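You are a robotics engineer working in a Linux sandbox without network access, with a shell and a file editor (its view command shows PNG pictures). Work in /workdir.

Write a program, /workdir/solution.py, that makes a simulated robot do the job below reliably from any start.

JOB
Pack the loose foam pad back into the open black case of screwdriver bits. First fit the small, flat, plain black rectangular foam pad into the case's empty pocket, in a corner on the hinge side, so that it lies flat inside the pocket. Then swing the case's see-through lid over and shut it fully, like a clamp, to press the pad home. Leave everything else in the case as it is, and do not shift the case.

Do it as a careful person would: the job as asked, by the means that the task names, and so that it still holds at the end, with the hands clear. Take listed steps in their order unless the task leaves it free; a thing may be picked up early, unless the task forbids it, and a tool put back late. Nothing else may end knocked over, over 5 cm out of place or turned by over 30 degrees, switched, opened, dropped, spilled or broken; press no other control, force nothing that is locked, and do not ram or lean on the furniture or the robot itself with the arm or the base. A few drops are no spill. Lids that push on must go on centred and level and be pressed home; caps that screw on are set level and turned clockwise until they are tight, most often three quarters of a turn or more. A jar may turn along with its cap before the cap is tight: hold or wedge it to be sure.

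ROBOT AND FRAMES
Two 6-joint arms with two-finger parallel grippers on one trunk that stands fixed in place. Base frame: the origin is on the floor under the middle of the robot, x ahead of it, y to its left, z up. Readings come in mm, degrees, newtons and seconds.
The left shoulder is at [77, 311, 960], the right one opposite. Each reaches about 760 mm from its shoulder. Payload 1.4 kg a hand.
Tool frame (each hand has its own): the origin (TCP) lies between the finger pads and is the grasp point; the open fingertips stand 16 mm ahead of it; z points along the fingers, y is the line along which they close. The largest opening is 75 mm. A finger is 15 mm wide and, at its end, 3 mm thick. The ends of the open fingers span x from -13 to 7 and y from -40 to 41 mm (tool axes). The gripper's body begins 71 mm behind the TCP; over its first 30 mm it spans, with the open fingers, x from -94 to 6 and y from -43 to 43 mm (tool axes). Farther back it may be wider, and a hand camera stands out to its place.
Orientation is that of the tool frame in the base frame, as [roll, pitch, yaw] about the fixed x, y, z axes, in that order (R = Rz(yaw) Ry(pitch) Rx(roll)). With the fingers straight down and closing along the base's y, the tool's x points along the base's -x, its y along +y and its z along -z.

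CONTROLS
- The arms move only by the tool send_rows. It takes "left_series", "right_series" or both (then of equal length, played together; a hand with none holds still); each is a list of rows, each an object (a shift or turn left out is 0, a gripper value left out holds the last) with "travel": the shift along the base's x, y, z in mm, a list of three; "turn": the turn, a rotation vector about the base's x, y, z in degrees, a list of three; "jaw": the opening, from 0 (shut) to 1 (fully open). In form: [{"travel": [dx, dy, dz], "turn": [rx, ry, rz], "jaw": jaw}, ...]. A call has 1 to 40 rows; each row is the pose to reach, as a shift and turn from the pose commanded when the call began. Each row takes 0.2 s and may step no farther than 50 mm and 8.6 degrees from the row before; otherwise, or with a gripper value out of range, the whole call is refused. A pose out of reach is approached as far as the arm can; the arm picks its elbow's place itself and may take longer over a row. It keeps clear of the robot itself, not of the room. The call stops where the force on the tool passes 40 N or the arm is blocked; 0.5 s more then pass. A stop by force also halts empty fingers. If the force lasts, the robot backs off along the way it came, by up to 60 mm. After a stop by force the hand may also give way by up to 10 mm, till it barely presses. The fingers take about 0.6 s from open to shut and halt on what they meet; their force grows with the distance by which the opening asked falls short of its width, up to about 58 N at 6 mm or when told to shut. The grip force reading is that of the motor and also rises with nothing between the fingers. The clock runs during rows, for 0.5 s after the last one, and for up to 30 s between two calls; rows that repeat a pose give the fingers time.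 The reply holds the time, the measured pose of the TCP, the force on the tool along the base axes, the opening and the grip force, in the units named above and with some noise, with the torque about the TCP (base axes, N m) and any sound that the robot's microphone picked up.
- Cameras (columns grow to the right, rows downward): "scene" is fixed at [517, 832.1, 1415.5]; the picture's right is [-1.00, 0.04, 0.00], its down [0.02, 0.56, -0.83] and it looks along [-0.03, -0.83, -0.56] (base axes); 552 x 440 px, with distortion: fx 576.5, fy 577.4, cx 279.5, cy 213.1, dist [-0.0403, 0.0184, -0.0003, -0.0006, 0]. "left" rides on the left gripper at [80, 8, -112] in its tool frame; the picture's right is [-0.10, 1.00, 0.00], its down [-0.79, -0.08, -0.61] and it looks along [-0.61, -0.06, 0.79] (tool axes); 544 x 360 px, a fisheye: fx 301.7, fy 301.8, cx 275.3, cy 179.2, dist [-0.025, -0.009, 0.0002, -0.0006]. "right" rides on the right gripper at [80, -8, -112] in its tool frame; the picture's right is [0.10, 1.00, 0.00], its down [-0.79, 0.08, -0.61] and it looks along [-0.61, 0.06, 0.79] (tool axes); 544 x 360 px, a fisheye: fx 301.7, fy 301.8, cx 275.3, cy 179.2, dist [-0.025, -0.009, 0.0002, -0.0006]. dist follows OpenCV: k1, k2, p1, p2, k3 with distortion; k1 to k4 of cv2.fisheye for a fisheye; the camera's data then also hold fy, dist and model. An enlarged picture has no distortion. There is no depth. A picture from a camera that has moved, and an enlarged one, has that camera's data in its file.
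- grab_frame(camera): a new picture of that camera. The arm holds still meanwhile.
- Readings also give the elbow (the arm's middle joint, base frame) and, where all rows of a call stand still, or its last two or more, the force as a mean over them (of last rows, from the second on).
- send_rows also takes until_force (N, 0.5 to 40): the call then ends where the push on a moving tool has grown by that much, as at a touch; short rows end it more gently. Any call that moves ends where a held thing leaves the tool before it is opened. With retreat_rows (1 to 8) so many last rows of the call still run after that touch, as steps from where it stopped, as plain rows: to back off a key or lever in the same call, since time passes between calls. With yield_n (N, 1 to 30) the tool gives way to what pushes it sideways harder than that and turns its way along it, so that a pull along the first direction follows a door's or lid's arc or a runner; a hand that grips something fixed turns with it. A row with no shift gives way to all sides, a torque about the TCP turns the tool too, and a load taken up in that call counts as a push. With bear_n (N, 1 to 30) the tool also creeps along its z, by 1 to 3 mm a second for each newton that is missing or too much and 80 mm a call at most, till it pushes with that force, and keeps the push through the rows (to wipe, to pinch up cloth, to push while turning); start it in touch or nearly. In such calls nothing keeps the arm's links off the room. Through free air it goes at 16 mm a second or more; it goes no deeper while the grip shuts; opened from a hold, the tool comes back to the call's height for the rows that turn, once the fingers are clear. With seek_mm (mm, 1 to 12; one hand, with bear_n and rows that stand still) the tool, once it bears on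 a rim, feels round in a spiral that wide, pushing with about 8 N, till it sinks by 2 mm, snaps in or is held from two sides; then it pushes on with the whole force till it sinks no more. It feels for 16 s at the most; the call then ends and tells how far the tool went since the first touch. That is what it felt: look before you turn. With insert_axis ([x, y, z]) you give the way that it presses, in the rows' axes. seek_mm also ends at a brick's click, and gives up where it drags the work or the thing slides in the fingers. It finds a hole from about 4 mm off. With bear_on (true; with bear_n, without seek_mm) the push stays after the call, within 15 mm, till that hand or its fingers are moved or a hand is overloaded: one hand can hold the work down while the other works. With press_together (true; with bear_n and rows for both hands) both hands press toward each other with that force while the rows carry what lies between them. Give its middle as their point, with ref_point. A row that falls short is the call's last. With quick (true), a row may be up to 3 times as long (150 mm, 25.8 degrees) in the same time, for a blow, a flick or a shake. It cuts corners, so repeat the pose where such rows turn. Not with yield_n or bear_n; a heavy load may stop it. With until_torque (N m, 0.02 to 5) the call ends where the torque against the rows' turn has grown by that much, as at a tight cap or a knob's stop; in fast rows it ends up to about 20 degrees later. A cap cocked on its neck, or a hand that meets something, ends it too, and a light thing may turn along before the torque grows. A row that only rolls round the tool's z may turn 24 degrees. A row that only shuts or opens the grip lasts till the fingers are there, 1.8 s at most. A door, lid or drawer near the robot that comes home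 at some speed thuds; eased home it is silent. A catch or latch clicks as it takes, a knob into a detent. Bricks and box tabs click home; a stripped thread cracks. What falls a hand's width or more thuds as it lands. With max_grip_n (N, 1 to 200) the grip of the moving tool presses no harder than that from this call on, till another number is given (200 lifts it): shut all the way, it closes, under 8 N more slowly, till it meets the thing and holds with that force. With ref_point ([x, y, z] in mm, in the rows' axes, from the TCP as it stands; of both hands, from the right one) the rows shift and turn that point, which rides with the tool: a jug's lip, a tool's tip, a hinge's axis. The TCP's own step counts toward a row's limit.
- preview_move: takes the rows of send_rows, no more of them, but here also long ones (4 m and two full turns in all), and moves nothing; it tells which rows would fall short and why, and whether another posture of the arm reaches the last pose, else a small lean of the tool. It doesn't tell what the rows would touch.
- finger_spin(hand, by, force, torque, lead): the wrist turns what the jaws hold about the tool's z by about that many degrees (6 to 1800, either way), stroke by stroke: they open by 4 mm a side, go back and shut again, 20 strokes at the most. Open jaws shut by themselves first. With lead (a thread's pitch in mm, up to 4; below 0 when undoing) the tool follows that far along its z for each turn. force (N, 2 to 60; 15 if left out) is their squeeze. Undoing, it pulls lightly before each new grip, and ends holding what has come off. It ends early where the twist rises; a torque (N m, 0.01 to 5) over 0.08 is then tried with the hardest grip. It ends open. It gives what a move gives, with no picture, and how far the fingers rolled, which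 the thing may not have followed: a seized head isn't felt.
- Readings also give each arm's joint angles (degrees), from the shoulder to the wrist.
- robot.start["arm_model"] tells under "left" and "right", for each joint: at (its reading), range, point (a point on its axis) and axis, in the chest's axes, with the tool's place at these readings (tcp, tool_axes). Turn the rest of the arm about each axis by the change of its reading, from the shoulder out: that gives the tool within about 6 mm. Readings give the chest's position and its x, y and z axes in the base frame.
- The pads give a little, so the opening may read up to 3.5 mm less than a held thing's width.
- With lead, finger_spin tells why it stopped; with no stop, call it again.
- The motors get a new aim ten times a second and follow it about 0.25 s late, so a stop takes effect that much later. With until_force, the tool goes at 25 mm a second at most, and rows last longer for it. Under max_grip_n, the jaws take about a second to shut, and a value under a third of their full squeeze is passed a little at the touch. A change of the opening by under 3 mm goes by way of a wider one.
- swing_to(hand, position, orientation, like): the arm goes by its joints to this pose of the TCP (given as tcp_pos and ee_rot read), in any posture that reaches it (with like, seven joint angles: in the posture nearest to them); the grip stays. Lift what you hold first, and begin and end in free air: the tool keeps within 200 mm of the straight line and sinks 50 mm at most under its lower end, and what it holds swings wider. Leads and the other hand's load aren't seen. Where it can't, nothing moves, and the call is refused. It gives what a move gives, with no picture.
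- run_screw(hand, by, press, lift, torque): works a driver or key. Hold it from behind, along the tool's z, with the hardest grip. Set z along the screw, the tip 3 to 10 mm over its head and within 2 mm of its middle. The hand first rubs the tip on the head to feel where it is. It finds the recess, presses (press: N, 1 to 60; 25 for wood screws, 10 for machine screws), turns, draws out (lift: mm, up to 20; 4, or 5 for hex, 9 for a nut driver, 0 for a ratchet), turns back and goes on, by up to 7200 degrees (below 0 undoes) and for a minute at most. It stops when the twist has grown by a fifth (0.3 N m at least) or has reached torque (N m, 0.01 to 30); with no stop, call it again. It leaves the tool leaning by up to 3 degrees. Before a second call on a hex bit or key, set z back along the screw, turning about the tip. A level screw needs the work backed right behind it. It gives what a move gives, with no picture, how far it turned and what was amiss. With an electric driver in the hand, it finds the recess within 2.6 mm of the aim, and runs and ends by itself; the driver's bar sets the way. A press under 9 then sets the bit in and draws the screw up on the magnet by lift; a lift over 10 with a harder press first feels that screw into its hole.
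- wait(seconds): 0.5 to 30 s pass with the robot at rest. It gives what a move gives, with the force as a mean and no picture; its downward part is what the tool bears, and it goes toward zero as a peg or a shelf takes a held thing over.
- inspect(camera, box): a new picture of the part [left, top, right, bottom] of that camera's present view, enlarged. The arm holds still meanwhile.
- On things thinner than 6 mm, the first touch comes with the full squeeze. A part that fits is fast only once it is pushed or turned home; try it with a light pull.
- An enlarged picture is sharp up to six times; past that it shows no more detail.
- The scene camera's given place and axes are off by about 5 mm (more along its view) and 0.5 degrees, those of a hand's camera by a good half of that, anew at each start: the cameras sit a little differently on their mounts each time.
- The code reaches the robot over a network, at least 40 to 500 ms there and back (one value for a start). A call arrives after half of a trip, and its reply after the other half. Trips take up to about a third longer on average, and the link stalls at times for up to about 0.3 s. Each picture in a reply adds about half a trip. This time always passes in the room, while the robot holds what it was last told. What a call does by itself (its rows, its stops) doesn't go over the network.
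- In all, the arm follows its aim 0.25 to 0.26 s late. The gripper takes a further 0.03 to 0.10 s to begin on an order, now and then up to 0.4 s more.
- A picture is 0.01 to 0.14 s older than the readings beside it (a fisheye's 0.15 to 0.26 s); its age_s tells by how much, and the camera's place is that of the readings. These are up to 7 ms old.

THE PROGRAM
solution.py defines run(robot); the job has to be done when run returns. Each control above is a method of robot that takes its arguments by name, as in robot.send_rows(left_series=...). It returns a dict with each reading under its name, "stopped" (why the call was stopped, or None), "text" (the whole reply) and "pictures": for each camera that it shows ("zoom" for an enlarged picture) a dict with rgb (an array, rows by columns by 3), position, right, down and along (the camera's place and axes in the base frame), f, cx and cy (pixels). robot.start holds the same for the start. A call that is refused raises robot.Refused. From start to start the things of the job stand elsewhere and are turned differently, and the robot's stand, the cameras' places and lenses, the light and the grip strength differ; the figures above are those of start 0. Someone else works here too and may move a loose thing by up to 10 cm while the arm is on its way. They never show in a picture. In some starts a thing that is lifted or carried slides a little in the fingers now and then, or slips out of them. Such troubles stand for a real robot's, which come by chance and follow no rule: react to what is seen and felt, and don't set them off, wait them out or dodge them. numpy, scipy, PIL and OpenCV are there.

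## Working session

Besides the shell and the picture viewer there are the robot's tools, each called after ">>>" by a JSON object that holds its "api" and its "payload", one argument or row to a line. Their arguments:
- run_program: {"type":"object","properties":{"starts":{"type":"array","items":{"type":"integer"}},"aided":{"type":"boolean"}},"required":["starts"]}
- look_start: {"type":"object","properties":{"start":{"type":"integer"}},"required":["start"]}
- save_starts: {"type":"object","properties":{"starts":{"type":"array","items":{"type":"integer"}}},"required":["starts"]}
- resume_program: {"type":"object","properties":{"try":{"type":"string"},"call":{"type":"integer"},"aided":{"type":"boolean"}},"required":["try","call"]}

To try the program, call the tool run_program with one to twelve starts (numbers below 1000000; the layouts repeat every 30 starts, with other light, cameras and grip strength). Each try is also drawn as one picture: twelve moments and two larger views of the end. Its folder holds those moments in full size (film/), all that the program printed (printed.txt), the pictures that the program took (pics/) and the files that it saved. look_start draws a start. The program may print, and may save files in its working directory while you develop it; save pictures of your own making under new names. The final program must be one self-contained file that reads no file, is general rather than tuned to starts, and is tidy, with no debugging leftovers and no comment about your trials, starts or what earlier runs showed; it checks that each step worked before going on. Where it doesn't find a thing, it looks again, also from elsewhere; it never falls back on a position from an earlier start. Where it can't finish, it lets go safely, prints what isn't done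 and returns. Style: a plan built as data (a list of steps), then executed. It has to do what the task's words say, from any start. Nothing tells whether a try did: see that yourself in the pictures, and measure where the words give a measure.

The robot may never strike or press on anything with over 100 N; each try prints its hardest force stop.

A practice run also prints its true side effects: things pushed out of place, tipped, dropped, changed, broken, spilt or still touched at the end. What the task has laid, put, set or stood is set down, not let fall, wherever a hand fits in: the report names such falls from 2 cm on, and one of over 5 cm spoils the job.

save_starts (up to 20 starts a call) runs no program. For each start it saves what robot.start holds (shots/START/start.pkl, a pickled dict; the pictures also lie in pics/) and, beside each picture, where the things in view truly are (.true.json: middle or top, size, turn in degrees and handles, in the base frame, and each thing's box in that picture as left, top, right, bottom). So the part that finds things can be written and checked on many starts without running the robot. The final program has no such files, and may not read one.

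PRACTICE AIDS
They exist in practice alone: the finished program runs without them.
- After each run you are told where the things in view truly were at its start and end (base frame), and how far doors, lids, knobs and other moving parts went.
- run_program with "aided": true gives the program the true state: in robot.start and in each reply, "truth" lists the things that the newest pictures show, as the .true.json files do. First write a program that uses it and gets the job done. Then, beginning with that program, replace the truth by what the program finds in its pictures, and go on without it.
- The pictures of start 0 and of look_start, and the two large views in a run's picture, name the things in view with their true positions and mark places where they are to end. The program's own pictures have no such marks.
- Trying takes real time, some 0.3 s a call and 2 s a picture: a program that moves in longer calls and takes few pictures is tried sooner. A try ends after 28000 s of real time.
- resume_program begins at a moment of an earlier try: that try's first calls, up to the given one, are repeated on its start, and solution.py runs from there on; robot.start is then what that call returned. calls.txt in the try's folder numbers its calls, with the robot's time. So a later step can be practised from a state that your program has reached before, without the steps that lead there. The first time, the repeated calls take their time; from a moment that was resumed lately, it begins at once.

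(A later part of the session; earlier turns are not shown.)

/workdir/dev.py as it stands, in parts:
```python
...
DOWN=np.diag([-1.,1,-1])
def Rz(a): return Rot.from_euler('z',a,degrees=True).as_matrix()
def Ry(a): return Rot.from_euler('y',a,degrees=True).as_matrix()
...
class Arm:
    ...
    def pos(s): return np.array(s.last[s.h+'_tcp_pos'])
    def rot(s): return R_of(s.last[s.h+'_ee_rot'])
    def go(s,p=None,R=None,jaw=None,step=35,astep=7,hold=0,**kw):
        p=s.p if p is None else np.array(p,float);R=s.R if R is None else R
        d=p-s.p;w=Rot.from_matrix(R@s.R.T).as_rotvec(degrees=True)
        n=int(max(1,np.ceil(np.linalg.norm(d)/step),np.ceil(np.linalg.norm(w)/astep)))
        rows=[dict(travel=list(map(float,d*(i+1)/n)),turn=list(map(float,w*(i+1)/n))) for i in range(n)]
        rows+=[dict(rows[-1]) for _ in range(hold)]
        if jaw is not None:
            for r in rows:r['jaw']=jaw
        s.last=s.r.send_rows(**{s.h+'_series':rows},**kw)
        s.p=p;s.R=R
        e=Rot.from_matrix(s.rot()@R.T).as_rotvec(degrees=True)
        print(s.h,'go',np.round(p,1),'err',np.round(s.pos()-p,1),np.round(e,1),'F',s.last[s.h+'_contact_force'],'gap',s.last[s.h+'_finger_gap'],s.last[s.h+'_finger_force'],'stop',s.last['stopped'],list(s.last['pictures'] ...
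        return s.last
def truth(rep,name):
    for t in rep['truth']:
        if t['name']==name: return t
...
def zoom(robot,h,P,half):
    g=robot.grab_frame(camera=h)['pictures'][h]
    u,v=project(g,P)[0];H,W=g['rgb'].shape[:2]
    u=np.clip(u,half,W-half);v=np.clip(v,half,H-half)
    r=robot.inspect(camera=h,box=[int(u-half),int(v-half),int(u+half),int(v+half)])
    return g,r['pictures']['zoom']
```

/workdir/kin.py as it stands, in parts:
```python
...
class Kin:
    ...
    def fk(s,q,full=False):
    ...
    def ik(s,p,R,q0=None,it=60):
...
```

View /workdir/pics/b.png

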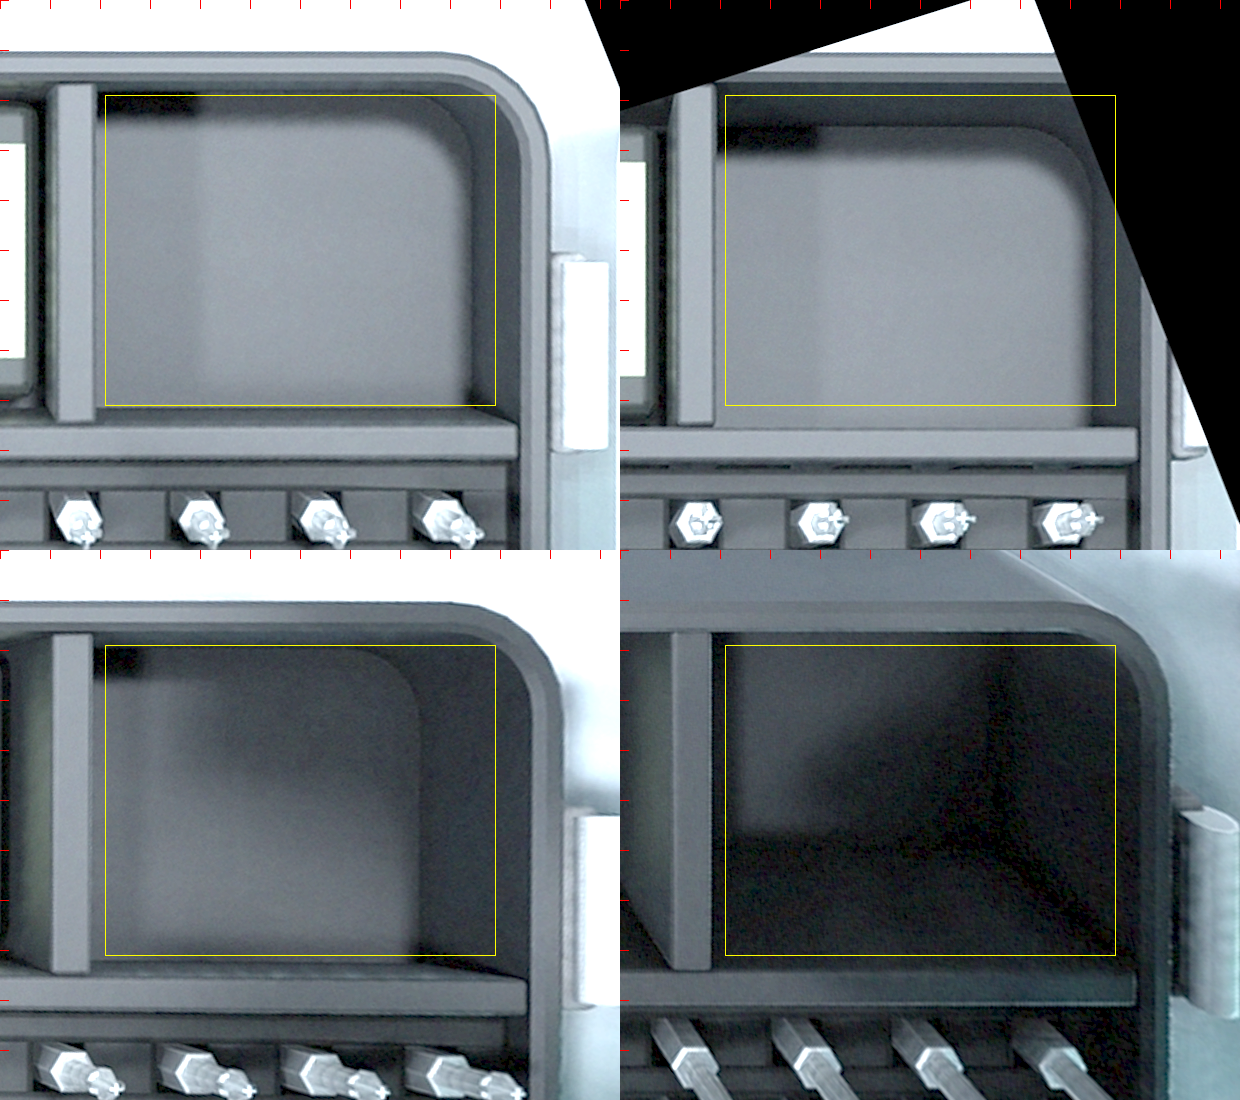

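```bash
cd /workdir; cat > t5.py <<'E'
import pickle,json
from dev import *
s=pickle.load(open('shots/0/start.pkl','rb'))
np.set_printoptions(precision=0,suppress=True,linewidth=200)
K={h:Kin(s,h) for h in['left','right']}
def ok(k,p,R,m=8):
    q,e=k.ik(np.array(p,float),R);return e<.5 and q[2]>22 and np.minimum(q-k.lim[:,0],k.lim[:,1]-q).min()>m,q
def tool(head,tilt): return Rz(head)@Ry(-tilt)@DOWN
for h in K:
  for x in(492,542,592):
    for y in(-90,-40,10):
      for t in range(10,60,2):
        r=[ok(K[h],[x-4,y,z],tool(0,t)) for z in(752,790)]
        if all(a for a,_ in r): print(h,x,y,t,r[0][1]);break
for i in range(30):
    T={}
    for c in ['scene','left','right']:
        for t in json.load(open(f'shots/{i}/pics/000_{c}.true.json'))['things']: T[t['name']]=t
    p=T['foam pad'];o=[]
    for h in K:
      for extra in(90,0):
        ts=[t for t in range(0,45,5) if any(all(ok(K[h],[*p['centre'][:2],z],tool(p['yaw']+extra+f,t))[0] for z in(738,780)) for f in(0,180))]
        o.append((h[0],31 if extra else 39,ts[:1]+ts[-1:]))
    print(i,p['centre'][:2],T['bit case pocket']['top'][:2],o)
E
OMP_NUM_THREADS=1 python3 t5.py
cat > solution.py <<'E'
import sys; sys.path.insert(0,'/workdir')
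from dev import *
def run(robot):
    pk=np.array(truth(robot.start,'bit case pocket')['top'])
    A=Arm(robot,'right');K=Kin(robot.start,'right');log=[]
    R0=Ry(-27)@DOWN;p0=pk+[-10,0,75]
    A.go(p0+[-30,0,60],R0,hold=2);A.go(p0,R0,hold=2)
    q0,e=K.ik(p0,R0);print(q0,e)
    def meas(): return K.ik(A.pos(),A.rot(),q0)[0]
    for j,amp in enumerate([1.6,1.6,2.4,4,4,4]):
        for f in [.25,.5,.625,.75,.875,1,.5,0,-.25,-.5,-.625,-.75,-.875,-1,0]:
            q=q0.copy();q[j]+=amp*f
            r=A.go(*K.fk(q),hold=1)
            pic=robot.grab_frame(camera='right')['pictures']['right'] if f in(.5,1,-.5,-1) else None
            log.append((j,q,meas(),r,pic))
    pickle.dump(log,open('log.pkl','wb'))
    sys.stdout.flush()
E
sed -i "s/^        print(s.h,'go'/        if VERB[0]: print(s.h,'go'/; s/^DOWN=/VERB=[0]\nDOWN=/" dev.py
```

```text
left 492 -90 28 [ 45.  75.  37.  47. 109.  42.]
left 492 -40 16 [ 39.  77.  33.  58. 100.  38.]
left 492 10 10 [33. 72. 43. 57. 95. 33.]
left 542 -90 38 [ 44.  80.  32.  39. 115.  37.]
left 542 -40 28 [ 38.  76.  35.  46. 107.  34.]
left 542 10 20 [ 32.  75.  37.  51. 100.  31.]
left 592 -90 50 [ 42.  83.  30.  25. 121.  30.]
left 592 -40 40 [ 37.  78.  36.  32. 113.  30.]
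left 592 10 30 [ 31.  79.  30.  44. 105.  27.]
right 492 -90 10 [25. 59. 68. 44. 94. 25.]
right 492 -40 10 [30. 66. 55. 51. 95. 30.]
right 492 10 12 [35. 74. 39. 58. 97. 35.]
right 542 -90 10 [23. 74. 38. 59. 94. 23.]
right 542 -40 16 [29. 74. 39. 54. 98. 28.]
right 542 10 22 [ 34.  77.  33.  52. 102.  32.]
right 592 -90 22 [23. 74. 39. 46. 98. 21.]
right 592 -40 26 [ 28.  78.  31.  47. 102.  25.]
right 592 10 34 [ 33.  78.  34.  39. 108.  29.]
0 [560.0, 192.0] [592.0, -40.0] [('l', 31, [10, 40]), ('l', 39, [5, 40]), ('r', 31, []), ('r', 39, [])]
1 [486.0, 39.0] [542.0, -40.0] [('l', 31, [0, 40]), ('l', 39, [5, 40]), ('r', 31, [15, 40]), ('r', 39, [20, 40])]
2 [555.0, 242.0] [542.0, -40.0] [('l', 31, [5, 40]), ('l', 39, [0, 40]), ('r', 31, []), ('r', 39, [])]
3 [485.0, 139.0] [492.0, -90.0] [('l', 31, [0, 40]), ('l', 39, [0, 40]), ('r', 31, [35, 40]), ('r', 39, [])]
4 [510.0, 196.0] [592.0, -40.0] [('l', 31, [0, 40]), ('l', 39, [0, 40]), ('r', 31, []), ('r', 39, [])]
5 [521.0, -6.0] [542.0, -90.0] [('l', 31, [20, 40]), ('l', 39, []), ('r', 31, [20, 40]), ('r', 39, [15, 40])]
6 [514.0, 245.0] [542.0, 10.0] [('l', 31, [0, 40]), ('l', 39, [0, 40]), ('r', 31, []), ('r', 39, [])]
7 [471.0, 242.0] [492.0, -40.0] [('l', 31, [0, 40]), ('l', 39, [0, 40]), ('r', 31, []), ('r', 39, [])]
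8 [457.0, 83.0] [542.0, -90.0] [('l', 31, [0, 40]), ('l', 39, [0, 40]), ('r', 31, [25, 40]), ('r', 39, [20, 40])]
9 [468.0, 124.0] [542.0, -90.0] [('l', 31, [0, 40]), ('l', 39, [0, 40]), ('r', 31, [30, 40]), ('r', 39, [35, 40])]
10 [553.0, 239.0] [542.0, 10.0] [('l', 31, [0, 40]), ('l', 39, [5, 40]), ('r', 31, []), ('r', 39, [])]
11 [459.0, 183.0] [542.0, -40.0] [('l', 31, [0, 40]), ('l', 39, [0, 40]), ('r', 31, [35, 40]), ('r', 39, [])]
12 [490.0, 101.0] [542.0, -90.0] [('l', 31, [0, 40]), ('l', 39, [0, 40]), ('r', 31, [35, 40]), ('r', 39, [30, 40])]
13 [589.0, 187.0] [592.0, 10.0] [('l', 31, [15, 40]), ('l', 39, [15, 40]), ('r', 31, []), ('r', 39, [])]
14 [394.0, 152.0] [492.0, -40.0] [('l', 31, [0, 40]), ('l', 39, [0, 40]), ('r', 31, [20, 40]), ('r', 39, [])]
15 [552.0, 183.0] [542.0, 10.0] [('l', 31, [5, 40]), ('l', 39, [0, 40]), ('r', 31, []), ('r', 39, [])]
16 [557.0, 39.0] [592.0, -90.0] [('l', 31, [20, 40]), ('l', 39, []), ('r', 31, [40, 40]), ('r', 39, [35, 40])]
17 [417.0, 112.0] [492.0, -40.0] [('l', 31, [0, 40]), ('l', 39, [0, 40]), ('r', 31, [25, 40]), ('r', 39, [15, 40])]
18 [494.0, 279.0] [542.0, 10.0] [('l', 31, [0, 40]), ('l', 39, [0, 40]), ('r', 31, []), ('r', 39, [])]
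19 [478.0, 260.0] [492.0, 10.0] [('l', 31, [0, 40]), ('l', 39, [0, 40]), ('r', 31, []), ('r', 39, [])]
20 [544.0, 147.0] [542.0, -90.0] [('l', 31, [0, 40]), ('l', 39, [5, 40]), ('r', 31, []), ('r', 39, [])]
21 [471.0, -49.0] [592.0, -90.0] [('l', 31, [0, 40]), ('l', 39, [15, 40]), ('r', 31, [0, 40]), ('r', 39, [0, 40])]
22 [423.0, 47.0] [542.0, -90.0] [('l', 31, [0, 40]), ('l', 39, [0, 40]), ('r', 31, [0, 40]), ('r', 39, [5, 40])]
23 [444.0, 140.0] [492.0, -90.0] [('l', 31, [0, 40]), ('l', 39, [0, 40]), ('r', 31, []), ('r', 39, [25, 40])]
24 [392.0, 86.0] [492.0, -90.0] [('l', 31, [0, 40]), ('l', 39, [0, 40]), ('r', 31, [10, 40]), ('r', 39, [0, 40])]
25 [462.0, 135.0] [492.0, -40.0] [('l', 31, [0, 40]), ('l', 39, [0, 40]), ('r', 31, [35, 40]), ('r', 39, [35, 40])]
26 [500.0, 116.0] [492.0, -90.0] [('l', 31, [0, 40]), ('l', 39, [0, 40]), ('r', 31, [35, 40]), ('r', 39, [40, 40])]
27 [505.0, 161.0] [542.0, -40.0] [('l', 31, [0, 40]), ('l', 39, [0, 40]), ('r', 31, []), ('r', 39, [40, 40])]
28 [329.0, 181.0] [492.0, 10.0] [('l', 31, [0, 40]), ('l', 39, [0, 40]), ('r', 31, [20, 40]), ('r', 39, [35, 40])]
29 [395.0, 52.0] [542.0, -40.0] [('l', 31, [0, 40]), ('l', 39, [0, 40]), ('r', 31, [0, 40]), ('r', 39, [0, 40])]
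```

>>> {"api": "run_program", "payload": {
  "starts": [1],
  "aided": true
}}

```text
start 1: the program ran to its end; ended at 94 s after 122 calls; force stops 0; side effects: none; picture: runs/005_start1/film.png
truly, at the start (base frame, mm): foam pad middle [486.0, 39.0, 724.0], turned 153.0 degrees; bit case pocket top [542.0, -40.0, 723.0], turned -90.0 degrees; bit case lid middle [607.0, -100.0, 778.0], turned to 123.8 degrees (shut 0.0, open 180.0); blue brush middle [370.0, 563.0, 723.0], turned -82.0 degrees; plastic spudger middle [410.0, 560.0, 722.0], turned -94.0 degrees; alcohol pad middle [490.0, 550.0, 734.0], turned -90.0 degrees; microfibre cloth middle [424.0, 748.0, 721.0]; small opening pick middle [490.0, -39.0, 733.0], turned -90.0 degrees; bit magnetiser middle [497.0, -40.0, 727.0], turned -90.0 degrees; bit case middle [521.0, -110.0, 731.0], turned -90.0 degrees; power adapter middle [625.0, -100.0, 749.0], turned 0.0 degrees
truly, at the end (base frame, mm): foam pad middle [486.0, 39.0, 724.0], turned 153.0 degrees; bit case pocket top [542.0, -40.0, 723.0], turned -90.0 degrees; bit case lid middle [607.0, -100.0, 778.0], turned to 123.8 degrees (shut 0.0, open 180.0); cross bit middle [532.0, -67.0, 737.0], turned -90.0 degrees; cross bit middle [520.0, -67.0, 737.0], turned -90.0 degrees; cross bit middle [544.0, -67.0, 737.0], turned -90.0 degrees; cross bit middle [508.0, -67.0, 737.0], turned -90.0 degrees; cross bit middle [532.0, -75.0, 737.0], turned -90.0 degrees; cross bit middle [520.0, -75.0, 737.0], turned -90.0 degrees; cross bit middle [556.0, -67.0, 737.0], turned -90.0 degrees; small opening pick middle [490.0, -39.0, 733.0], turned -90.0 degrees; cross bit middle [544.0, -75.0, 737.0], turned -90.0 degrees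; cross bit middle [508.0, -75.0, 737.0], turned -90.0 degrees; cross bit middle [495.0, -67.0, 737.0], turned -90.0 degrees; bit magnetiser middle [497.0, -40.0, 727.0], turned -90.0 degrees; cross bit middle [556.0, -75.0, 737.0], turned -90.0 degrees
truly, parts that move: bit case lid turns from 0 (shut) to 180 (open) degrees: 123.8 at the start, 123.8 to 123.8 on the way, 123.8 at the end; laptop lid turns from 0 (shut) to 130 (open) degrees: -0 at the start, -0 to -0 on the way, -0 at the end
[ 30.84656382  55.37466257  65.92423833  35.07852269 103.45548704
  28.0167912 ] 0.0005245269658618378
```

```bash
cd /workdir; cat > t6.py <<'E'
from dev import *
np.set_printoptions(precision=2,suppress=True,linewidth=200)
log=pickle.load(open('runs/005_start1/log.pkl','rb'))
for j,q,m,r,pic in log:
    if j in(0,1,2,3,4,5): print(j,'%.2f %.2f'%(q[j],m[j]),m-q,r['right_contact_force'])
pics=[l[4] for l in log if l[4]]
a=pics[0]['rgb'];cv2.imwrite('pics/a.png',cv2.resize((255*(a/255.)**.6).astype(np.uint8)[...,::-1],None,fx=2.5,fy=2.5,interpolation=cv2.INTER_CUBIC))
E
python3 t6.py
```

```text
0 31.25 31.34 [ 0.1  -0.77  0.55  0.48  0.47  0.32] [-4.6, -3.0, -0.2]
0 31.65 31.51 [-0.14 -0.81  0.67 -0.16  0.29  0.17] [-2.6, -2.4, 0.2]
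0 31.85 31.72 [-0.12 -0.81  0.65 -0.13  0.3   0.18] [-4.9, -3.8, 0.5]
0 32.05 31.77 [-0.28 -0.77  0.59 -0.12  0.1   0.22] [-4.7, -3.4, 0.2]
0 32.25 32.13 [-0.11 -0.76  0.47 -0.19  0.18  0.14] [-3.7, -1.9, 0.5]
0 32.45 32.15 [-0.3  -0.62  0.21  0.13  0.13  0.11] [-4.9, -3.3, 0.2]
0 31.65 31.81 [ 0.17 -0.65  0.55 -0.55  0.09 -0.  ] [-3.9, -2.8, 1.0]
0 30.85 31.14 [ 0.3  -0.56  0.29  0.05  0.22  0.12] [-3.9, -2.8, -0.3]
0 30.45 30.70 [ 0.25 -0.48  0.15  0.07  0.16 -0.01] [-3.8, -2.2, 0.8]
0 30.05 30.19 [ 0.14 -0.56  0.29 -0.02  0.11  0.06] [-2.8, -1.0, 0.8]
0 29.85 29.99 [ 0.14 -0.37 -0.07  0.22  0.02 -0.01] [-2.3, -1.3, 0.6]
0 29.65 29.94 [ 0.3  -0.42  0.05  0.07  0.09  0.01] [-4.2, -1.8, 0.8]
0 29.45 29.65 [ 0.21 -0.44  0.11  0.01  0.05 -0.07] [-2.2, -0.8, 0.2]
0 29.25 29.54 [ 0.3  -0.53  0.42 -0.39  0.14  0.06] [2.5, 0.7, 1.0]
0 30.85 30.54 [-0.31 -0.57  0.29  0.1   0.09 -0.05] [-1.6, -1.8, 0.5]
1 55.77 55.01 [-0.25 -0.77  0.11  0.16  0.03 -0.07] [-4.5, -3.2, 0.3]
1 56.17 55.08 [-0.22 -1.09  0.36 -0.51  0.04 -0.04] [-0.4, 0.2, 1.9]
1 56.37 55.57 [-0.25 -0.8   0.34 -0.06  0.02 -0.02] [-3.4, -1.8, 0.3]
1 56.57 55.69 [-0.25 -0.88  0.26 -0.19  0.07 -0.04] [-0.8, -0.9, 0.9]
1 56.77 56.30 [-0.18 -0.47  0.07  0.15  0.17  0.01] [-4.4, -3.4, 0.8]
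1 56.97 56.24 [-0.18 -0.73  0.18 -0.03  0.17  0.08] [-1.9, -1.5, 1.8]
1 56.17 56.29 [-0.17  0.11  0.02  0.19  0.14 -0.07] [-2.0, -1.8, -0.7]
1 55.37 56.26 [-0.16  0.89  0.07  0.05  0.14 -0.  ] [0.1, 0.2, -1.2]
1 54.97 55.79 [-0.15  0.82  0.23 -0.24  0.11 -0.13] [-2.2, -1.8, -0.5]
1 54.57 55.74 [-0.17  1.17  0.07  0.19  0.1  -0.1 ] [-0.8, -0.6, -1.9]
1 54.37 55.47 [-0.15  1.09  0.01 -0.01  0.16 -0.03] [2.7, 2.2, -1.0]
1 54.17 55.45 [-0.18  1.27 -0.02 -0.02  0.06 -0.07] [2.6, 0.4, -1.7]
1 53.97 55.40 [-0.17  1.42 -0.22  0.35  0.06 -0.12] [-0.5, 0.0, -2.5]
1 53.77 54.81 [-0.13  1.04 -0.16  0.05  0.05 -0.1 ] [7.2, 3.3, -2.0]
1 55.37 54.86 [-0.15 -0.52 -0.1   0.19  0.08 -0.14] [-2.4, -1.8, 1.9]
2 66.52 66.39 [-0.15 -0.53 -0.14 -0.08  0.16 -0.08] [5.4, 2.9, 0.6]
2 67.12 66.66 [-0.15 -0.53 -0.46  0.34  0.15 -0.09] [0.6, 0.1, 0.8]
2 67.42 67.28 [-0.18 -0.52 -0.15  0.01  0.05 -0.15] [3.1, 1.7, 1.0]
2 67.72 67.60 [-0.17 -0.58 -0.12 -0.21  0.14 -0.13] [1.3, 0.3, 1.8]
2 68.02 67.72 [-0.13 -0.46 -0.31  0.17  0.2  -0.13] [-3.7, -2.7, 1.1]
2 68.32 68.14 [-0.07 -0.53 -0.19 -0.03  0.27 -0.05] [4.6, 2.5, 0.3]
2 67.12 67.34 [-0.12 -0.46  0.22  0.15  0.12 -0.12] [-10.1, -7.5, 1.2]
2 65.92 66.59 [-0.12 -0.38  0.66 -0.12  0.08 -0.07] [-4.7, -2.8, -1.0]
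2 65.32 65.41 [-0.11 -0.27  0.09  0.25  0.09 -0.05] [-3.2, -2.0, 0.0]
2 64.72 65.13 [-0.05 -0.23  0.41  0.27  0.12 -0.04] [-3.6, -2.1, -0.2]
2 64.42 64.44 [-0.08 -0.15  0.01  0.4   0.07 -0.1 ] [-2.9, -1.4, 0.6]
2 64.12 64.33 [-0.1  -0.3   0.2  -0.09 -0.01 -0.12] [-0.6, -0.6, 0.1]
2 63.82 64.18 [-0.09 -0.23  0.36 -0.02 -0.   -0.12] [-3.5, -2.1, 0.2]
2 63.52 63.61 [-0.12 -0.13  0.09  0.3  -0.06 -0.  ] [-3.0, -1.7, -1.8]
2 65.92 65.42 [-0.04 -0.25 -0.5   0.21  0.08 -0.07] [-1.6, -1.9, 0.5]
3 36.08 35.61 [-0.15 -0.34 -0.23 -0.47 -0.06 -0.14] [0.9, 0.2, 0.9]
3 37.08 36.63 [-0.07 -0.29 -0.19 -0.45  0.05 -0.09] [1.0, -0.6, 0.5]
3 37.58 36.99 [-0.13 -0.33  0.27 -0.59 -0.02 -0.15] [-1.7, 0.7, 1.0]
3 38.08 37.66 [-0.08 -0.28  0.16 -0.42  0.04 -0.16] [-1.5, 0.3, 0.9]
3 38.58 38.13 [-0.11 -0.24  0.15 -0.45  0.11 -0.08] [-1.7, -0.8, 0.5]
3 39.08 38.56 [-0.17 -0.38  0.28 -0.52  0.05 -0.13] [5.7, 4.1, -1.5]
3 37.08 37.37 [-0.06 -0.29  0.2   0.3   0.   -0.1 ] [-0.4, -0.4, 0.0]
3 35.08 35.66 [-0.11 -0.32  0.2   0.58 -0.01 -0.08] [-2.7, -1.6, 0.0]
3 34.08 34.16 [-0.07 -0.3   0.02  0.08 -0.05 -0.08] [0.9, -0.4, 1.0]
3 33.08 33.39 [-0.08 -0.26  0.01  0.31 -0.13 -0.09] [-1.8, -1.3, 0.3]
3 32.58 32.75 [-0.1  -0.2  -0.09  0.18 -0.08 -0.02] [-0.5, -0.3, 1.2]
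3 32.08 32.60 [-0.08 -0.16 -0.15  0.52  0.02 -0.05] [-6.9, -5.0, -0.7]
3 31.58 31.60 [-0.13 -0.26  0.12  0.02  0.02 -0.05] [-5.5, -3.0, 1.2]
3 31.08 31.19 [-0.1  -0.25  0.28  0.11 -0.01 -0.  ] [-6.3, -4.3, -0.4]
3 35.08 35.01 [-0.07 -0.22  0.11 -0.07  0.11 -0.01] [-0.5, -0.8, -0.7]
4 104.46 103.94 [-0.14 -0.18  0.1  -0.12 -0.52 -0.17] [-1.3, -0.8, 0.0]
4 105.46 105.03 [-0.09 -0.33  0.42 -0.4  -0.42 -0.15] [-0.7, 0.7, 0.7]
4 105.96 105.51 [-0.12 -0.26  0.26 -0.27 -0.44 -0.07] [-1.7, -0.3, -0.1]
4 106.46 105.96 [-0.12 -0.29  0.28 -0.26 -0.5  -0.06] [-1.4, -0.2, 0.7]
4 106.96 106.55 [-0.21 -0.28  0.33 -0.34 -0.41 -0.04] [-5.0, -2.8, -0.1]
4 107.46 106.95 [-0.01 -0.22  0.22 -0.31 -0.5  -0.13] [-6.0, -5.0, 1.1]
4 105.46 105.98 [-0.08 -0.23  0.18 -0.09  0.52 -0.08] [-0.4, 0.0, 0.0]
4 103.46 103.85 [-0.12 -0.29  0.31 -0.15  0.4  -0.05] [-1.2, -0.1, 0.5]
4 102.46 102.79 [-0.09 -0.23  0.18  0.03  0.33  0.  ] [-3.4, -2.3, 0.3]
4 101.46 101.99 [-0.09 -0.24  0.14  0.11  0.53  0.02] [-3.1, -2.3, -0.1]
4 100.96 101.49 [-0.01 -0.22  0.13 -0.05  0.53 -0.03] [-0.1, -0.2, 0.1]
4 100.46 100.89 [-0.06 -0.29  0.18 -0.24  0.43 -0.11] [1.9, 0.8, 0.1]
4 99.96 100.69 [-0.01 -0.21  0.03 -0.05  0.73 -0.12] [-1.9, -1.0, 1.3]
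4 99.46 99.71 [-0.09 -0.28  0.3  -0.31  0.26 -0.09] [-0.7, -0.3, -0.2]
4 103.46 103.26 [-0.05 -0.3   0.35 -0.16 -0.2  -0.07] [-0.6, -0.9, 0.5]
5 29.02 28.68 [-0.03 -0.22  0.16 -0.02 -0.13 -0.33] [-2.6, -1.9, 0.2]
5 30.02 29.67 [-0.1  -0.19  0.12 -0.06 -0.2  -0.34] [-4.7, -3.9, 0.9]
5 30.52 30.04 [-0.09 -0.2   0.17 -0.11 -0.21 -0.48] [-0.7, -0.9, 0.8]
5 31.02 30.66 [-0.1  -0.21  0.14 -0.08 -0.19 -0.36] [-0.7, -0.5, -0.1]
5 31.52 30.94 [-0.07 -0.32  0.38 -0.25 -0.23 -0.57] [-0.1, -0.6, 0.6]
5 32.02 31.78 [-0.04 -0.24  0.24 -0.14 -0.11 -0.24] [-2.3, -1.2, 0.3]
5 30.02 30.13 [-0.07 -0.22  0.21 -0.19 -0.11  0.11] [-1.2, -1.0, 0.0]
5 28.02 28.35 [ 0.04 -0.29  0.37 -0.31  0.01  0.34] [-4.9, -4.2, -0.3]
5 27.02 27.09 [-0.09 -0.22  0.21 -0.16 -0.09  0.08] [-1.3, -0.8, 0.3]
5 26.02 26.27 [-0.12 -0.18  0.13 -0.13 -0.1   0.25] [-1.2, -0.3, 0.3]
5 25.52 25.78 [-0.1  -0.29  0.29 -0.04 -0.02  0.27] [-3.8, -2.7, 0.4]
5 25.02 25.05 [-0.11 -0.36  0.34 -0.06 -0.07  0.03] [3.4, 2.8, 0.6]
5 24.52 24.75 [-0.14 -0.25  0.19 -0.05 -0.12  0.24] [2.0, 0.9, 0.6]
5 24.02 24.26 [-0.04 -0.26  0.2  -0.26 -0.06  0.24] [1.6, 0.0, -0.1]
5 28.02 27.62 [ 0.01 -0.16 -0.02 -0.04  0.03 -0.4 ] [-1.2, -0.5, -0.2]
```

View /workdir/pics/a.png

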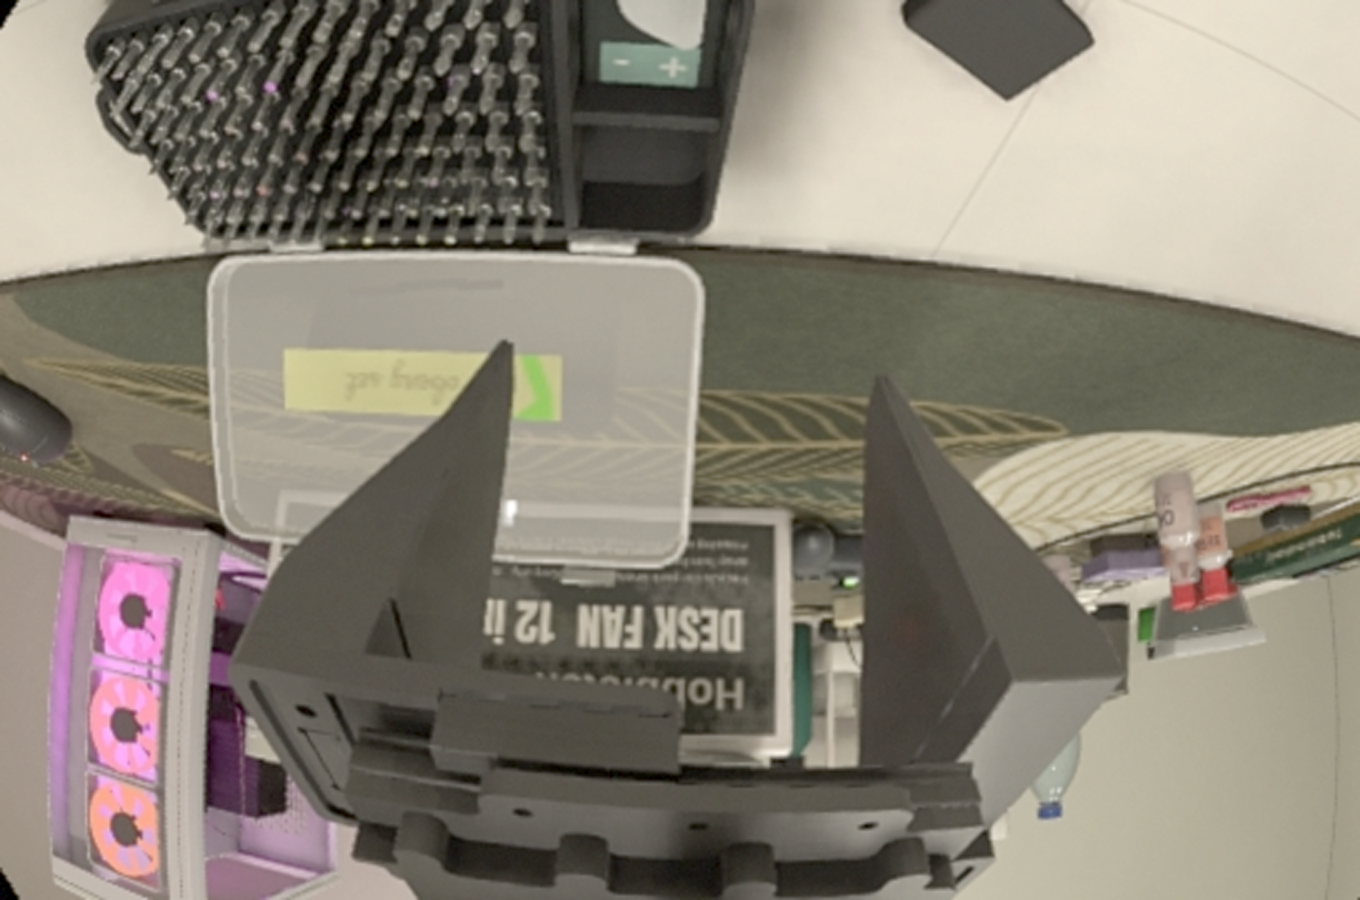

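```bash
cd /workdir; cat > solution.py <<'E'
import sys; sys.path.insert(0,'/workdir')
from dev import *
np.set_printoptions(precision=1,suppress=True,linewidth=200)
def run(robot):
    pk=np.array(truth(robot.start,'bit case pocket')['top']);pad=truth(robot.start,'foam pad')
    A=Arm(robot,'right');K=Kin(robot.start,'right');log=[]
    R0=Ry(-27)@DOWN;p0=pk+[-5,0,50]
    A.go(p0+[-30,0,70],R0,hold=2)
    for dz in (0,20):
        A.go(p0+[0,0,dz],R0,hold=1);o=[A.pos()-A.p]
        for w in (.5,.5,1,2,4,8,16):
            A.last=robot.wait(seconds=w);o.append(A.pos()-A.p)
            if w in(.5,4,16) and len(o)>2: log.append(('creep',A.last,*zoom(robot,'right',pk+[-15,0,15],90)))
        print(np.array(o).T)
    A.go(p0+[0,0,50],R0)
    pp=np.array(pad['centre']);Rp=Rz(pad['yaw']+90-180)@Ry(-27)@DOWN
    A.go(pp+[0,0,100],Rp)
    for dz in(70,35):
        A.go(pp+[0,0,dz],Rp,hold=3)
        log.append(('pad',A.last,*zoom(robot,'right',pp,70)))
    for jaw in(1,.45,0.02):
        A.go(jaw=jaw,hold=3)
        log.append(('tips',A.last,*zoom(robot,'right',A.pos(),100)))
        log.append(('scene',A.last,*zoom(robot,'scene',A.pos()+[0,0,20],50)))
    pickle.dump(log,open('log.pkl','wb'))
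E
```

```text
(no output)
```

>>> {"api": "run_program", "payload": {
  "starts": [1],
  "aided": true
}}

```text
start 1: the program ran to its end; ended at 90 s after 52 calls; force stops 0; side effects: none; picture: runs/006_start1/film.png
truly, at the start (base frame, mm): foam pad middle [486.0, 39.0, 724.0], turned 153.0 degrees; bit case pocket top [542.0, -40.0, 723.0], turned -90.0 degrees; bit case lid middle [607.0, -100.0, 778.0], turned to 123.8 degrees (shut 0.0, open 180.0); blue brush middle [370.0, 563.0, 723.0], turned -82.0 degrees; plastic spudger middle [410.0, 560.0, 722.0], turned -94.0 degrees; alcohol pad middle [490.0, 550.0, 734.0], turned -90.0 degrees; microfibre cloth middle [424.0, 748.0, 721.0]; small opening pick middle [490.0, -39.0, 733.0], turned -90.0 degrees; bit magnetiser middle [497.0, -40.0, 727.0], turned -90.0 degrees; bit case middle [521.0, -110.0, 731.0], turned -90.0 degrees; power adapter middle [625.0, -100.0, 749.0], turned 0.0 degrees
truly, at the end (base frame, mm): foam pad middle [486.0, 39.0, 724.0], turned 153.0 degrees; bit case pocket top [542.0, -40.0, 723.0], turned -90.0 degrees; bit case lid middle [607.0, -100.0, 778.0], turned to 123.8 degrees (shut 0.0, open 180.0); small opening pick middle [490.0, -39.0, 733.0], turned -90.0 degrees; bit magnetiser middle [497.0, -40.0, 727.0], turned -90.0 degrees; cross bit middle [483.0, -67.0, 737.0], turned -90.0 degrees; cross bit middle [495.0, -67.0, 737.0], turned -90.0 degrees; cross bit middle [508.0, -67.0, 737.0], turned -90.0 degrees; cross bit middle [520.0, -67.0, 737.0], turned -90.0 degrees; cross bit middle [483.0, -75.0, 737.0], turned -90.0 degrees; cross bit middle [495.0, -75.0, 737.0], turned -90.0 degrees; cross bit middle [532.0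, -67.0, 737.0], turned -90.0 degrees; cross bit middle [508.0, -75.0, 737.0], turned -90.0 degrees; cross bit middle [520.0, -75.0, 737.0], turned -90.0 degrees; cross bit middle [544.0, -67.0, 737.0], turned -90.0 degrees; cross bit middle [483.0, -83.0, 737.0], turned -90.0 degrees
truly, parts that move: bit case lid turns from 0 (shut) to 180 (open) degrees: 123.8 at the start, 123.8 to 123.8 on the way, 123.8 at the end; laptop lid turns from 0 (shut) to 130 (open) degrees: -0 at the start, -0 to -0 on the way, -0 at the end
[[-2.5 -2.4 -2.4 -2.3 -2.1 -2.1 -1.7 -1.1]
 [-1.4 -1.4 -1.4 -1.5 -1.5 -1.5 -1.5 -1.6]
 [ 3.7  3.8  3.8  3.8  3.8  3.7  3.6  3.5]]
[[ -4.4  -4.6  -4.6  -4.3  -4.1  -3.7  -3.1  -2.3]
 [ -3.7  -3.2  -3.2  -3.2  -3.1  -2.9  -2.5  -2.2]
 [-12.  -12.2 -12.1 -11.7 -11.4 -10.8  -9.8  -8.1]]
```

```bash
cd /workdir; cat > mont.py <<'E'
import cv2,numpy as np
def br(a,g=.55): return np.ascontiguousarray((255*(a/255.)**g).astype(np.uint8)[...,::-1])
def mont(ims,cols,out,size=544):
    T=[]
    for a in ims:
        s=size/max(a.shape[:2]);a=cv2.resize(a,None,fx=s,fy=s,interpolation=cv2.INTER_AREA if s<1 else cv2.INTER_CUBIC)
        t=np.zeros((size,size,3),np.uint8);t[:a.shape[0],:a.shape[1]]=a[:size,:size];T.append(t)
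    while len(T)%cols:T.append(np.zeros_like(T[0]))
    cv2.imwrite(out,np.vstack([np.hstack(T[i:i+cols]) for i in range(0,len(T),cols)]))
E
python3 - <<'E'
import pickle,glob
from mont import *
log=pickle.load(open(sorted(glob.glob('runs/*/log.pkl'))[-1],'rb'))
mont([br(log[i][3]['rgb']) for i in(0,6,7,8,10,9)],3,'pics/a.png')
E
```

```text
(no output)
```

View /workdir/pics/a.png

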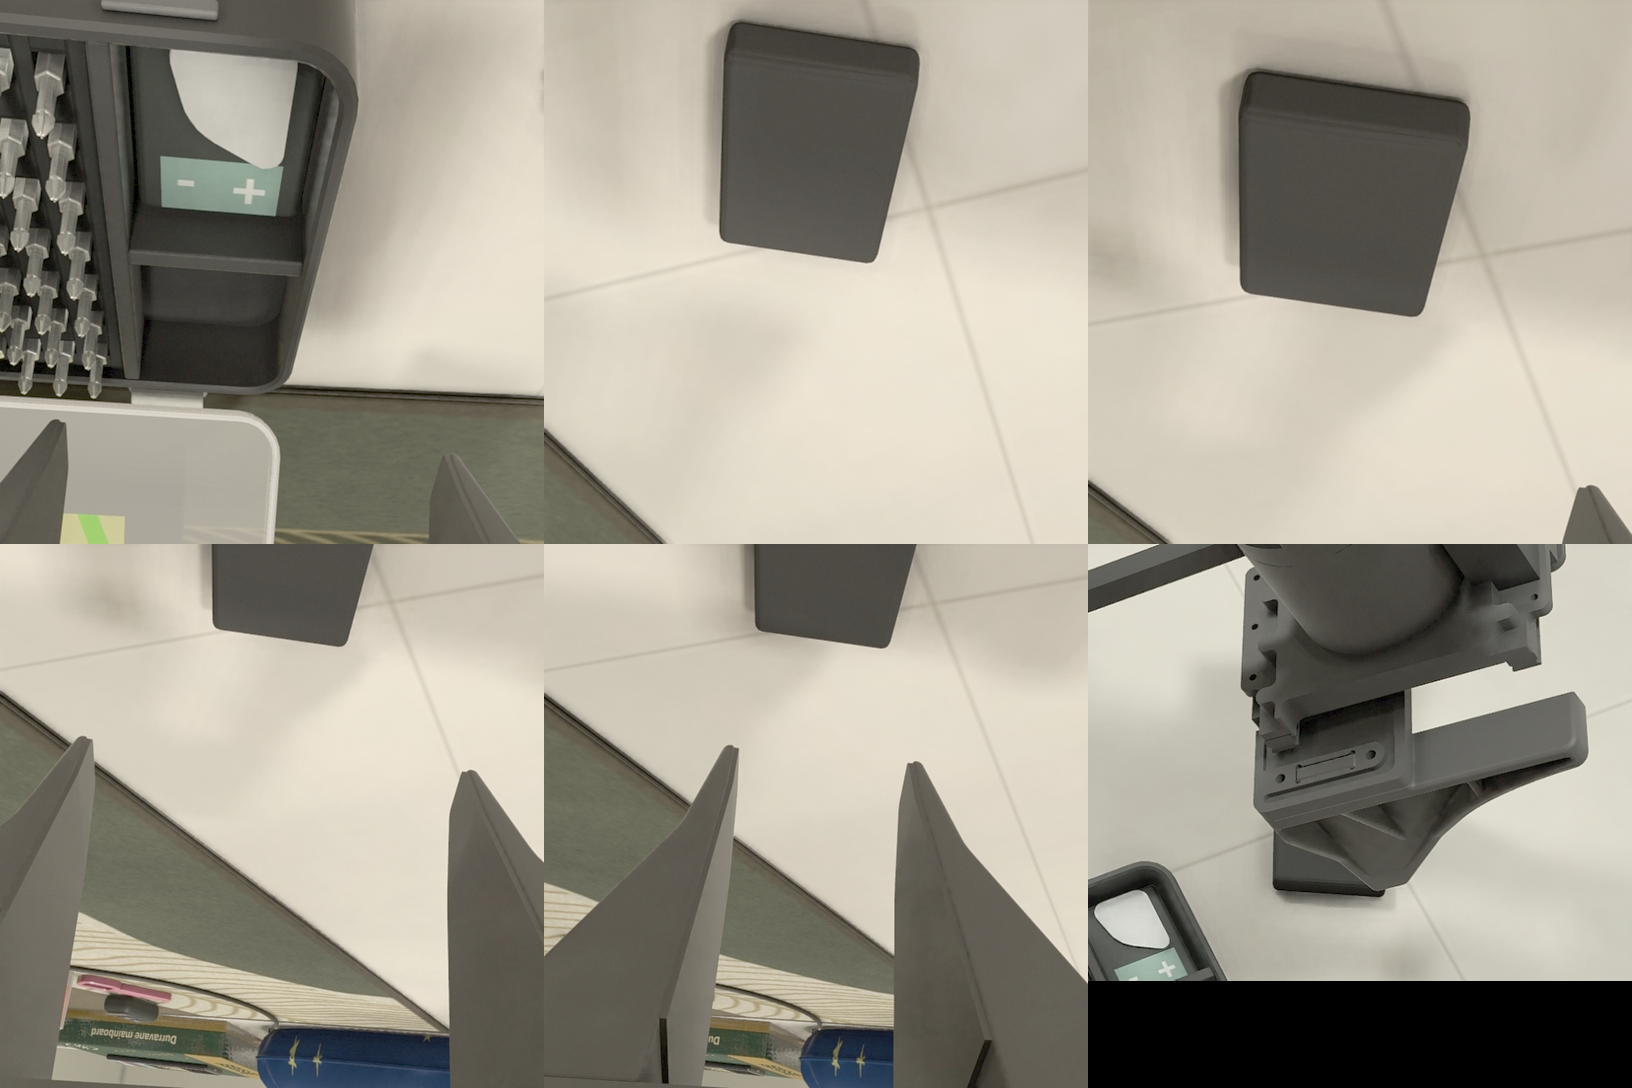

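```bash
cd /workdir; cat > solution.py <<'E'
import sys; sys.path.insert(0,'/workdir')
from dev import *
np.set_printoptions(precision=1,suppress=True,linewidth=200)
VERB[0]=1
def lid(robot):
    r=robot.grab_frame(camera='scene');t=truth(r,'bit case lid');c=truth(r,'bit case')
    print('   LID',t and (t['now'],t['handles']),c and (c['centre'],c['yaw']));return r
def run(robot):
    pk=np.array(truth(robot.start,'bit case pocket')['top']);pad=truth(robot.start,'foam pad')
    A=Arm(robot,'right');B=Arm(robot,'left');log=[]
    A.go([400,-80,850],DOWN,hold=2,jaw=.4)
    B.go([400,200,900],Rz(-70)@DOWN)
    B.go([400,60,850],Rz(-90)@Ry(-45)@DOWN,hold=2)
    log.append(('side',B.last,*zoom(robot,'left',A.pos()+[20,0,25],75)))
    log.append(('side',B.last,*zoom(robot,'left',A.pos()+[0,0,0],46)))
    for s in(-1,1): log.append(('tip',A.last,*zoom(robot,'right',A.pos()+A.rot()@[0,s*15,12],46)))
    B.go([380,150,880],Rz(-90)@Ry(-25)@DOWN)
    piv=pk+[27,-60,19];R=Ry(-20)@DOWN
    def tip(p,**k): return A.go(np.array(p)-R@[0,0,16],R,**k)
    tip(piv+[0,0,150],jaw=0,max_grip_n=20)
    tip(piv+[90,0,130],hold=2)
    log.append(('lid',A.last,*zoom(robot,'left',piv+[50,0,60],90)))
    tip(piv+[85,0,65],hold=2)
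    log.append(('lid',A.last,*zoom(robot,'left',piv+[50,0,60],90)));lid(robot)
    for ang in(120,110,100,90,80,70,60,45):
        a=np.radians(ang);d=np.array([-np.cos(a),0,np.sin(a)]);n=np.array([np.sin(a),0,np.cos(a)])
        r=tip(piv+85*d+14*n,hold=1,step=10);lid(robot);print([l for l in r['text'].split('\n') if 'ound' in l or 'heard' in l])
    log.append(('lid',A.last,*zoom(robot,'left',piv+[-30,0,30],90)))
    pickle.dump(log,open('log.pkl','wb'))
E
```

```text
(no output)
```

>>> {"api": "run_program", "payload": {
  "starts": [3],
  "aided": true
}}

```text
start 3: the program ran to its end; ended at 34 s after 38 calls; force stops 0; side effects: none; picture: runs/007_start3/film.png
truly, at the start (base frame, mm): foam pad middle [485.0, 139.0, 724.0], turned 109.0 degrees; bit case pocket top [492.0, -90.0, 723.0], turned -90.0 degrees; bit case lid middle [557.0, -150.0, 778.0], turned to 123.8 degrees (shut 0.0, open 180.0); plastic spudger middle [360.0, 510.0, 722.0], turned -94.0 degrees; blue brush middle [320.0, 513.0, 723.0], turned -82.0 degrees; alcohol pad middle [440.0, 500.0, 734.0], turned -90.0 degrees; bit case middle [471.0, -160.0, 731.0], turned -90.0 degrees; small opening pick middle [440.0, -89.0, 733.0], turned -90.0 degrees; microfibre cloth middle [374.0, 698.0, 721.0]; bit magnetiser middle [447.0, -90.0, 727.0], turned -90.0 degrees; power adapter middle [575.0, -150.0, 749.0], turned 0.0 degrees; star pillow middle [613.0, 745.0, 755.0]
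truly, at the end (base frame, mm): foam pad middle [485.0, 139.0, 724.0], turned 109.0 degrees; bit case pocket top [473.0, -91.0, 723.0], turned -90.0 degrees; bit case lid middle [545.0, -151.0, 768.0], turned to 138.8 degrees (shut 0.0, open 180.0); star bit middle [450.0, -149.0, 737.0], turned -90.0 degrees; star bit middle [438.0, -149.0, 737.0], turned -90.0 degrees; star bit middle [450.0, -157.0, 737.0], turned -90.0 degrees; star bit middle [450.0, -141.0, 737.0], turned -90.0 degrees; star bit middle [438.0, -157.0, 737.0], turned -90.0 degrees; star bit middle [438.0, -141.0, 737.0], turned -90.0 degrees; hex bit middle [450.0, -165.0, 737.0], turned -90.0 degrees; cross bit middle [450.0, -133.0, 737.0], turned -90.0 degrees; hex bit middle [438.0, -165.0, 737.0], turned -90.0 degrees; cross bit middle [438.0, -133.0, 737.0], turned -90.0 degrees; star bit middle [462.0, -149.0, 737.0], turned -90.0 degrees; star bit middle [426.0, -149.0, 737.0], turned -90.0 degrees; star bit middle [463.0, -157.0, 737.0], turned -90.0 degrees
truly, parts that move: bit case lid turns from 0 (shut) to 180 (open) degrees: 123.8 at the start, 123.8 to 138.8 on the way, 138.8 at the end
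right go [400. -80. 850.] err [-2.2 -1.5  1.8] [0.5 0.1 0.2] F [-4.4, -3.0, -0.4] gap 30.3 0.1 stop None []
left go [400. 200. 900.] err [-0.9  3.4  2.4] [-0.   0.1  0.5] F [-6.8, 2.7, -1.7] gap 75.0 0.1 stop None []
left go [400.  60. 850.] err [1.9 2.5 4.6] [ 0.1 -0.5  0.2] F [0.2, 0.8, 1.7] gap 75.0 0.1 stop None []
left go [380. 150. 880.] err [-4.6 -2.7 -7.8] [-0.1  0.8 -0.3] F [0.0, -0.2, -2.6] gap 75.0 0.1 stop None []
right go [ 513.5 -150.   907. ] err [ -3.9  -1.7 -12.8] [-0.4  1.6 -0.2] F [-5.8, -1.4, -2.8] gap 8.6 0.1 stop None []
right go [ 603.5 -150.   887. ] err [-18.7   0.8   3.6] [-0.1 -0.1 -0.1] F [0.4, 0.6, -0.2] gap 0.0 19.8 stop None []
right go [ 598.5 -150.   822. ] err [-18.8  -0.3  -4.7] [-0.4  0.5 -0.2] F [-7.8, -1.9, -2.2] gap 0.0 19.2 stop None []
   LID (138.7, [[577.0, -151.0, 801.0]]) None
right go [ 568.2 -150.   823.6] err [-18.2  -2.8  -3.6] [-0.4  0.9  0.2] F [6.8, 2.0, 0.0] gap 0.0 18.7 stop None []
   LID (138.8, [[577.0, -151.0, 801.0]]) None
[]
right go [ 555.8 -150.   832.1] err [-18.6  -1.   -2.4] [-0.2  0.9  0.2] F [6.7, 1.3, -0.8] gap 0.0 18.8 stop None []
   LID (138.8, [[577.0, -151.0, 801.0]]) None
[]
right go [ 542.1 -150.   838.3] err [-18.   -0.3  -1.2] [-0.1  0.9  0.4] F [6.7, 0.9, -0.9] gap 0.0 19.3 stop None []
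   LID (138.8, [[577.0, -151.0, 801.0]]) None
[]
right go [ 527.5 -150.   842. ] err [-18.3   0.4   0.3] [-0.   0.9  0.3] F [5.4, 1.7, -0.3] gap 0.0 19.3 stop None []
   LID (138.8, [[577.0, -151.0, 801.0]]) None
[]
right go [ 512.6 -150.   843.2] err [-18.7  -0.4   0.6] [-0.   0.9  0.3] F [5.2, 1.5, -0.3] gap 0.0 19.7 stop None []
   LID (138.8, [[577.0, -151.0, 801.0]]) None
[]
right go [ 497.6 -150.   841.7] err [-16.7  -0.7  -0.7] [-0.   0.9  0.4] F [5.1, 1.1, -0.8] gap 0.0 19.5 stop None []
   LID (138.8, [[577.0, -151.0, 801.0]]) None
[]
right go [ 483.2 -150.   837.6] err [-17.2  -0.7  -0.3] [-0.   0.9  0.3] F [4.6, 1.9, -0.5] gap 0.0 18.7 stop None []
   LID (138.8, [[577.0, -151.0, 801.0]]) None
[]
right go [ 463.3 -150.   827. ] err [-17.4   0.8   0.2] [-0.1  0.9  0.4] F [4.1, 0.9, -0.3] gap 0.0 19.4 stop None []
   LID (138.8, [[577.0, -151.0, 801.0]]) None
[]
```

```bash
cd /workdir; python3 - <<'E'
import pickle,glob
from mont import *
log=pickle.load(open(sorted(glob.glob('runs/*/log.pkl'))[-1],'rb'))
mont([br(log[i][3]['rgb']) for i in(0,1,2,4,5,6)],3,'pics/a.png')
E
```

```text
(no output)
```

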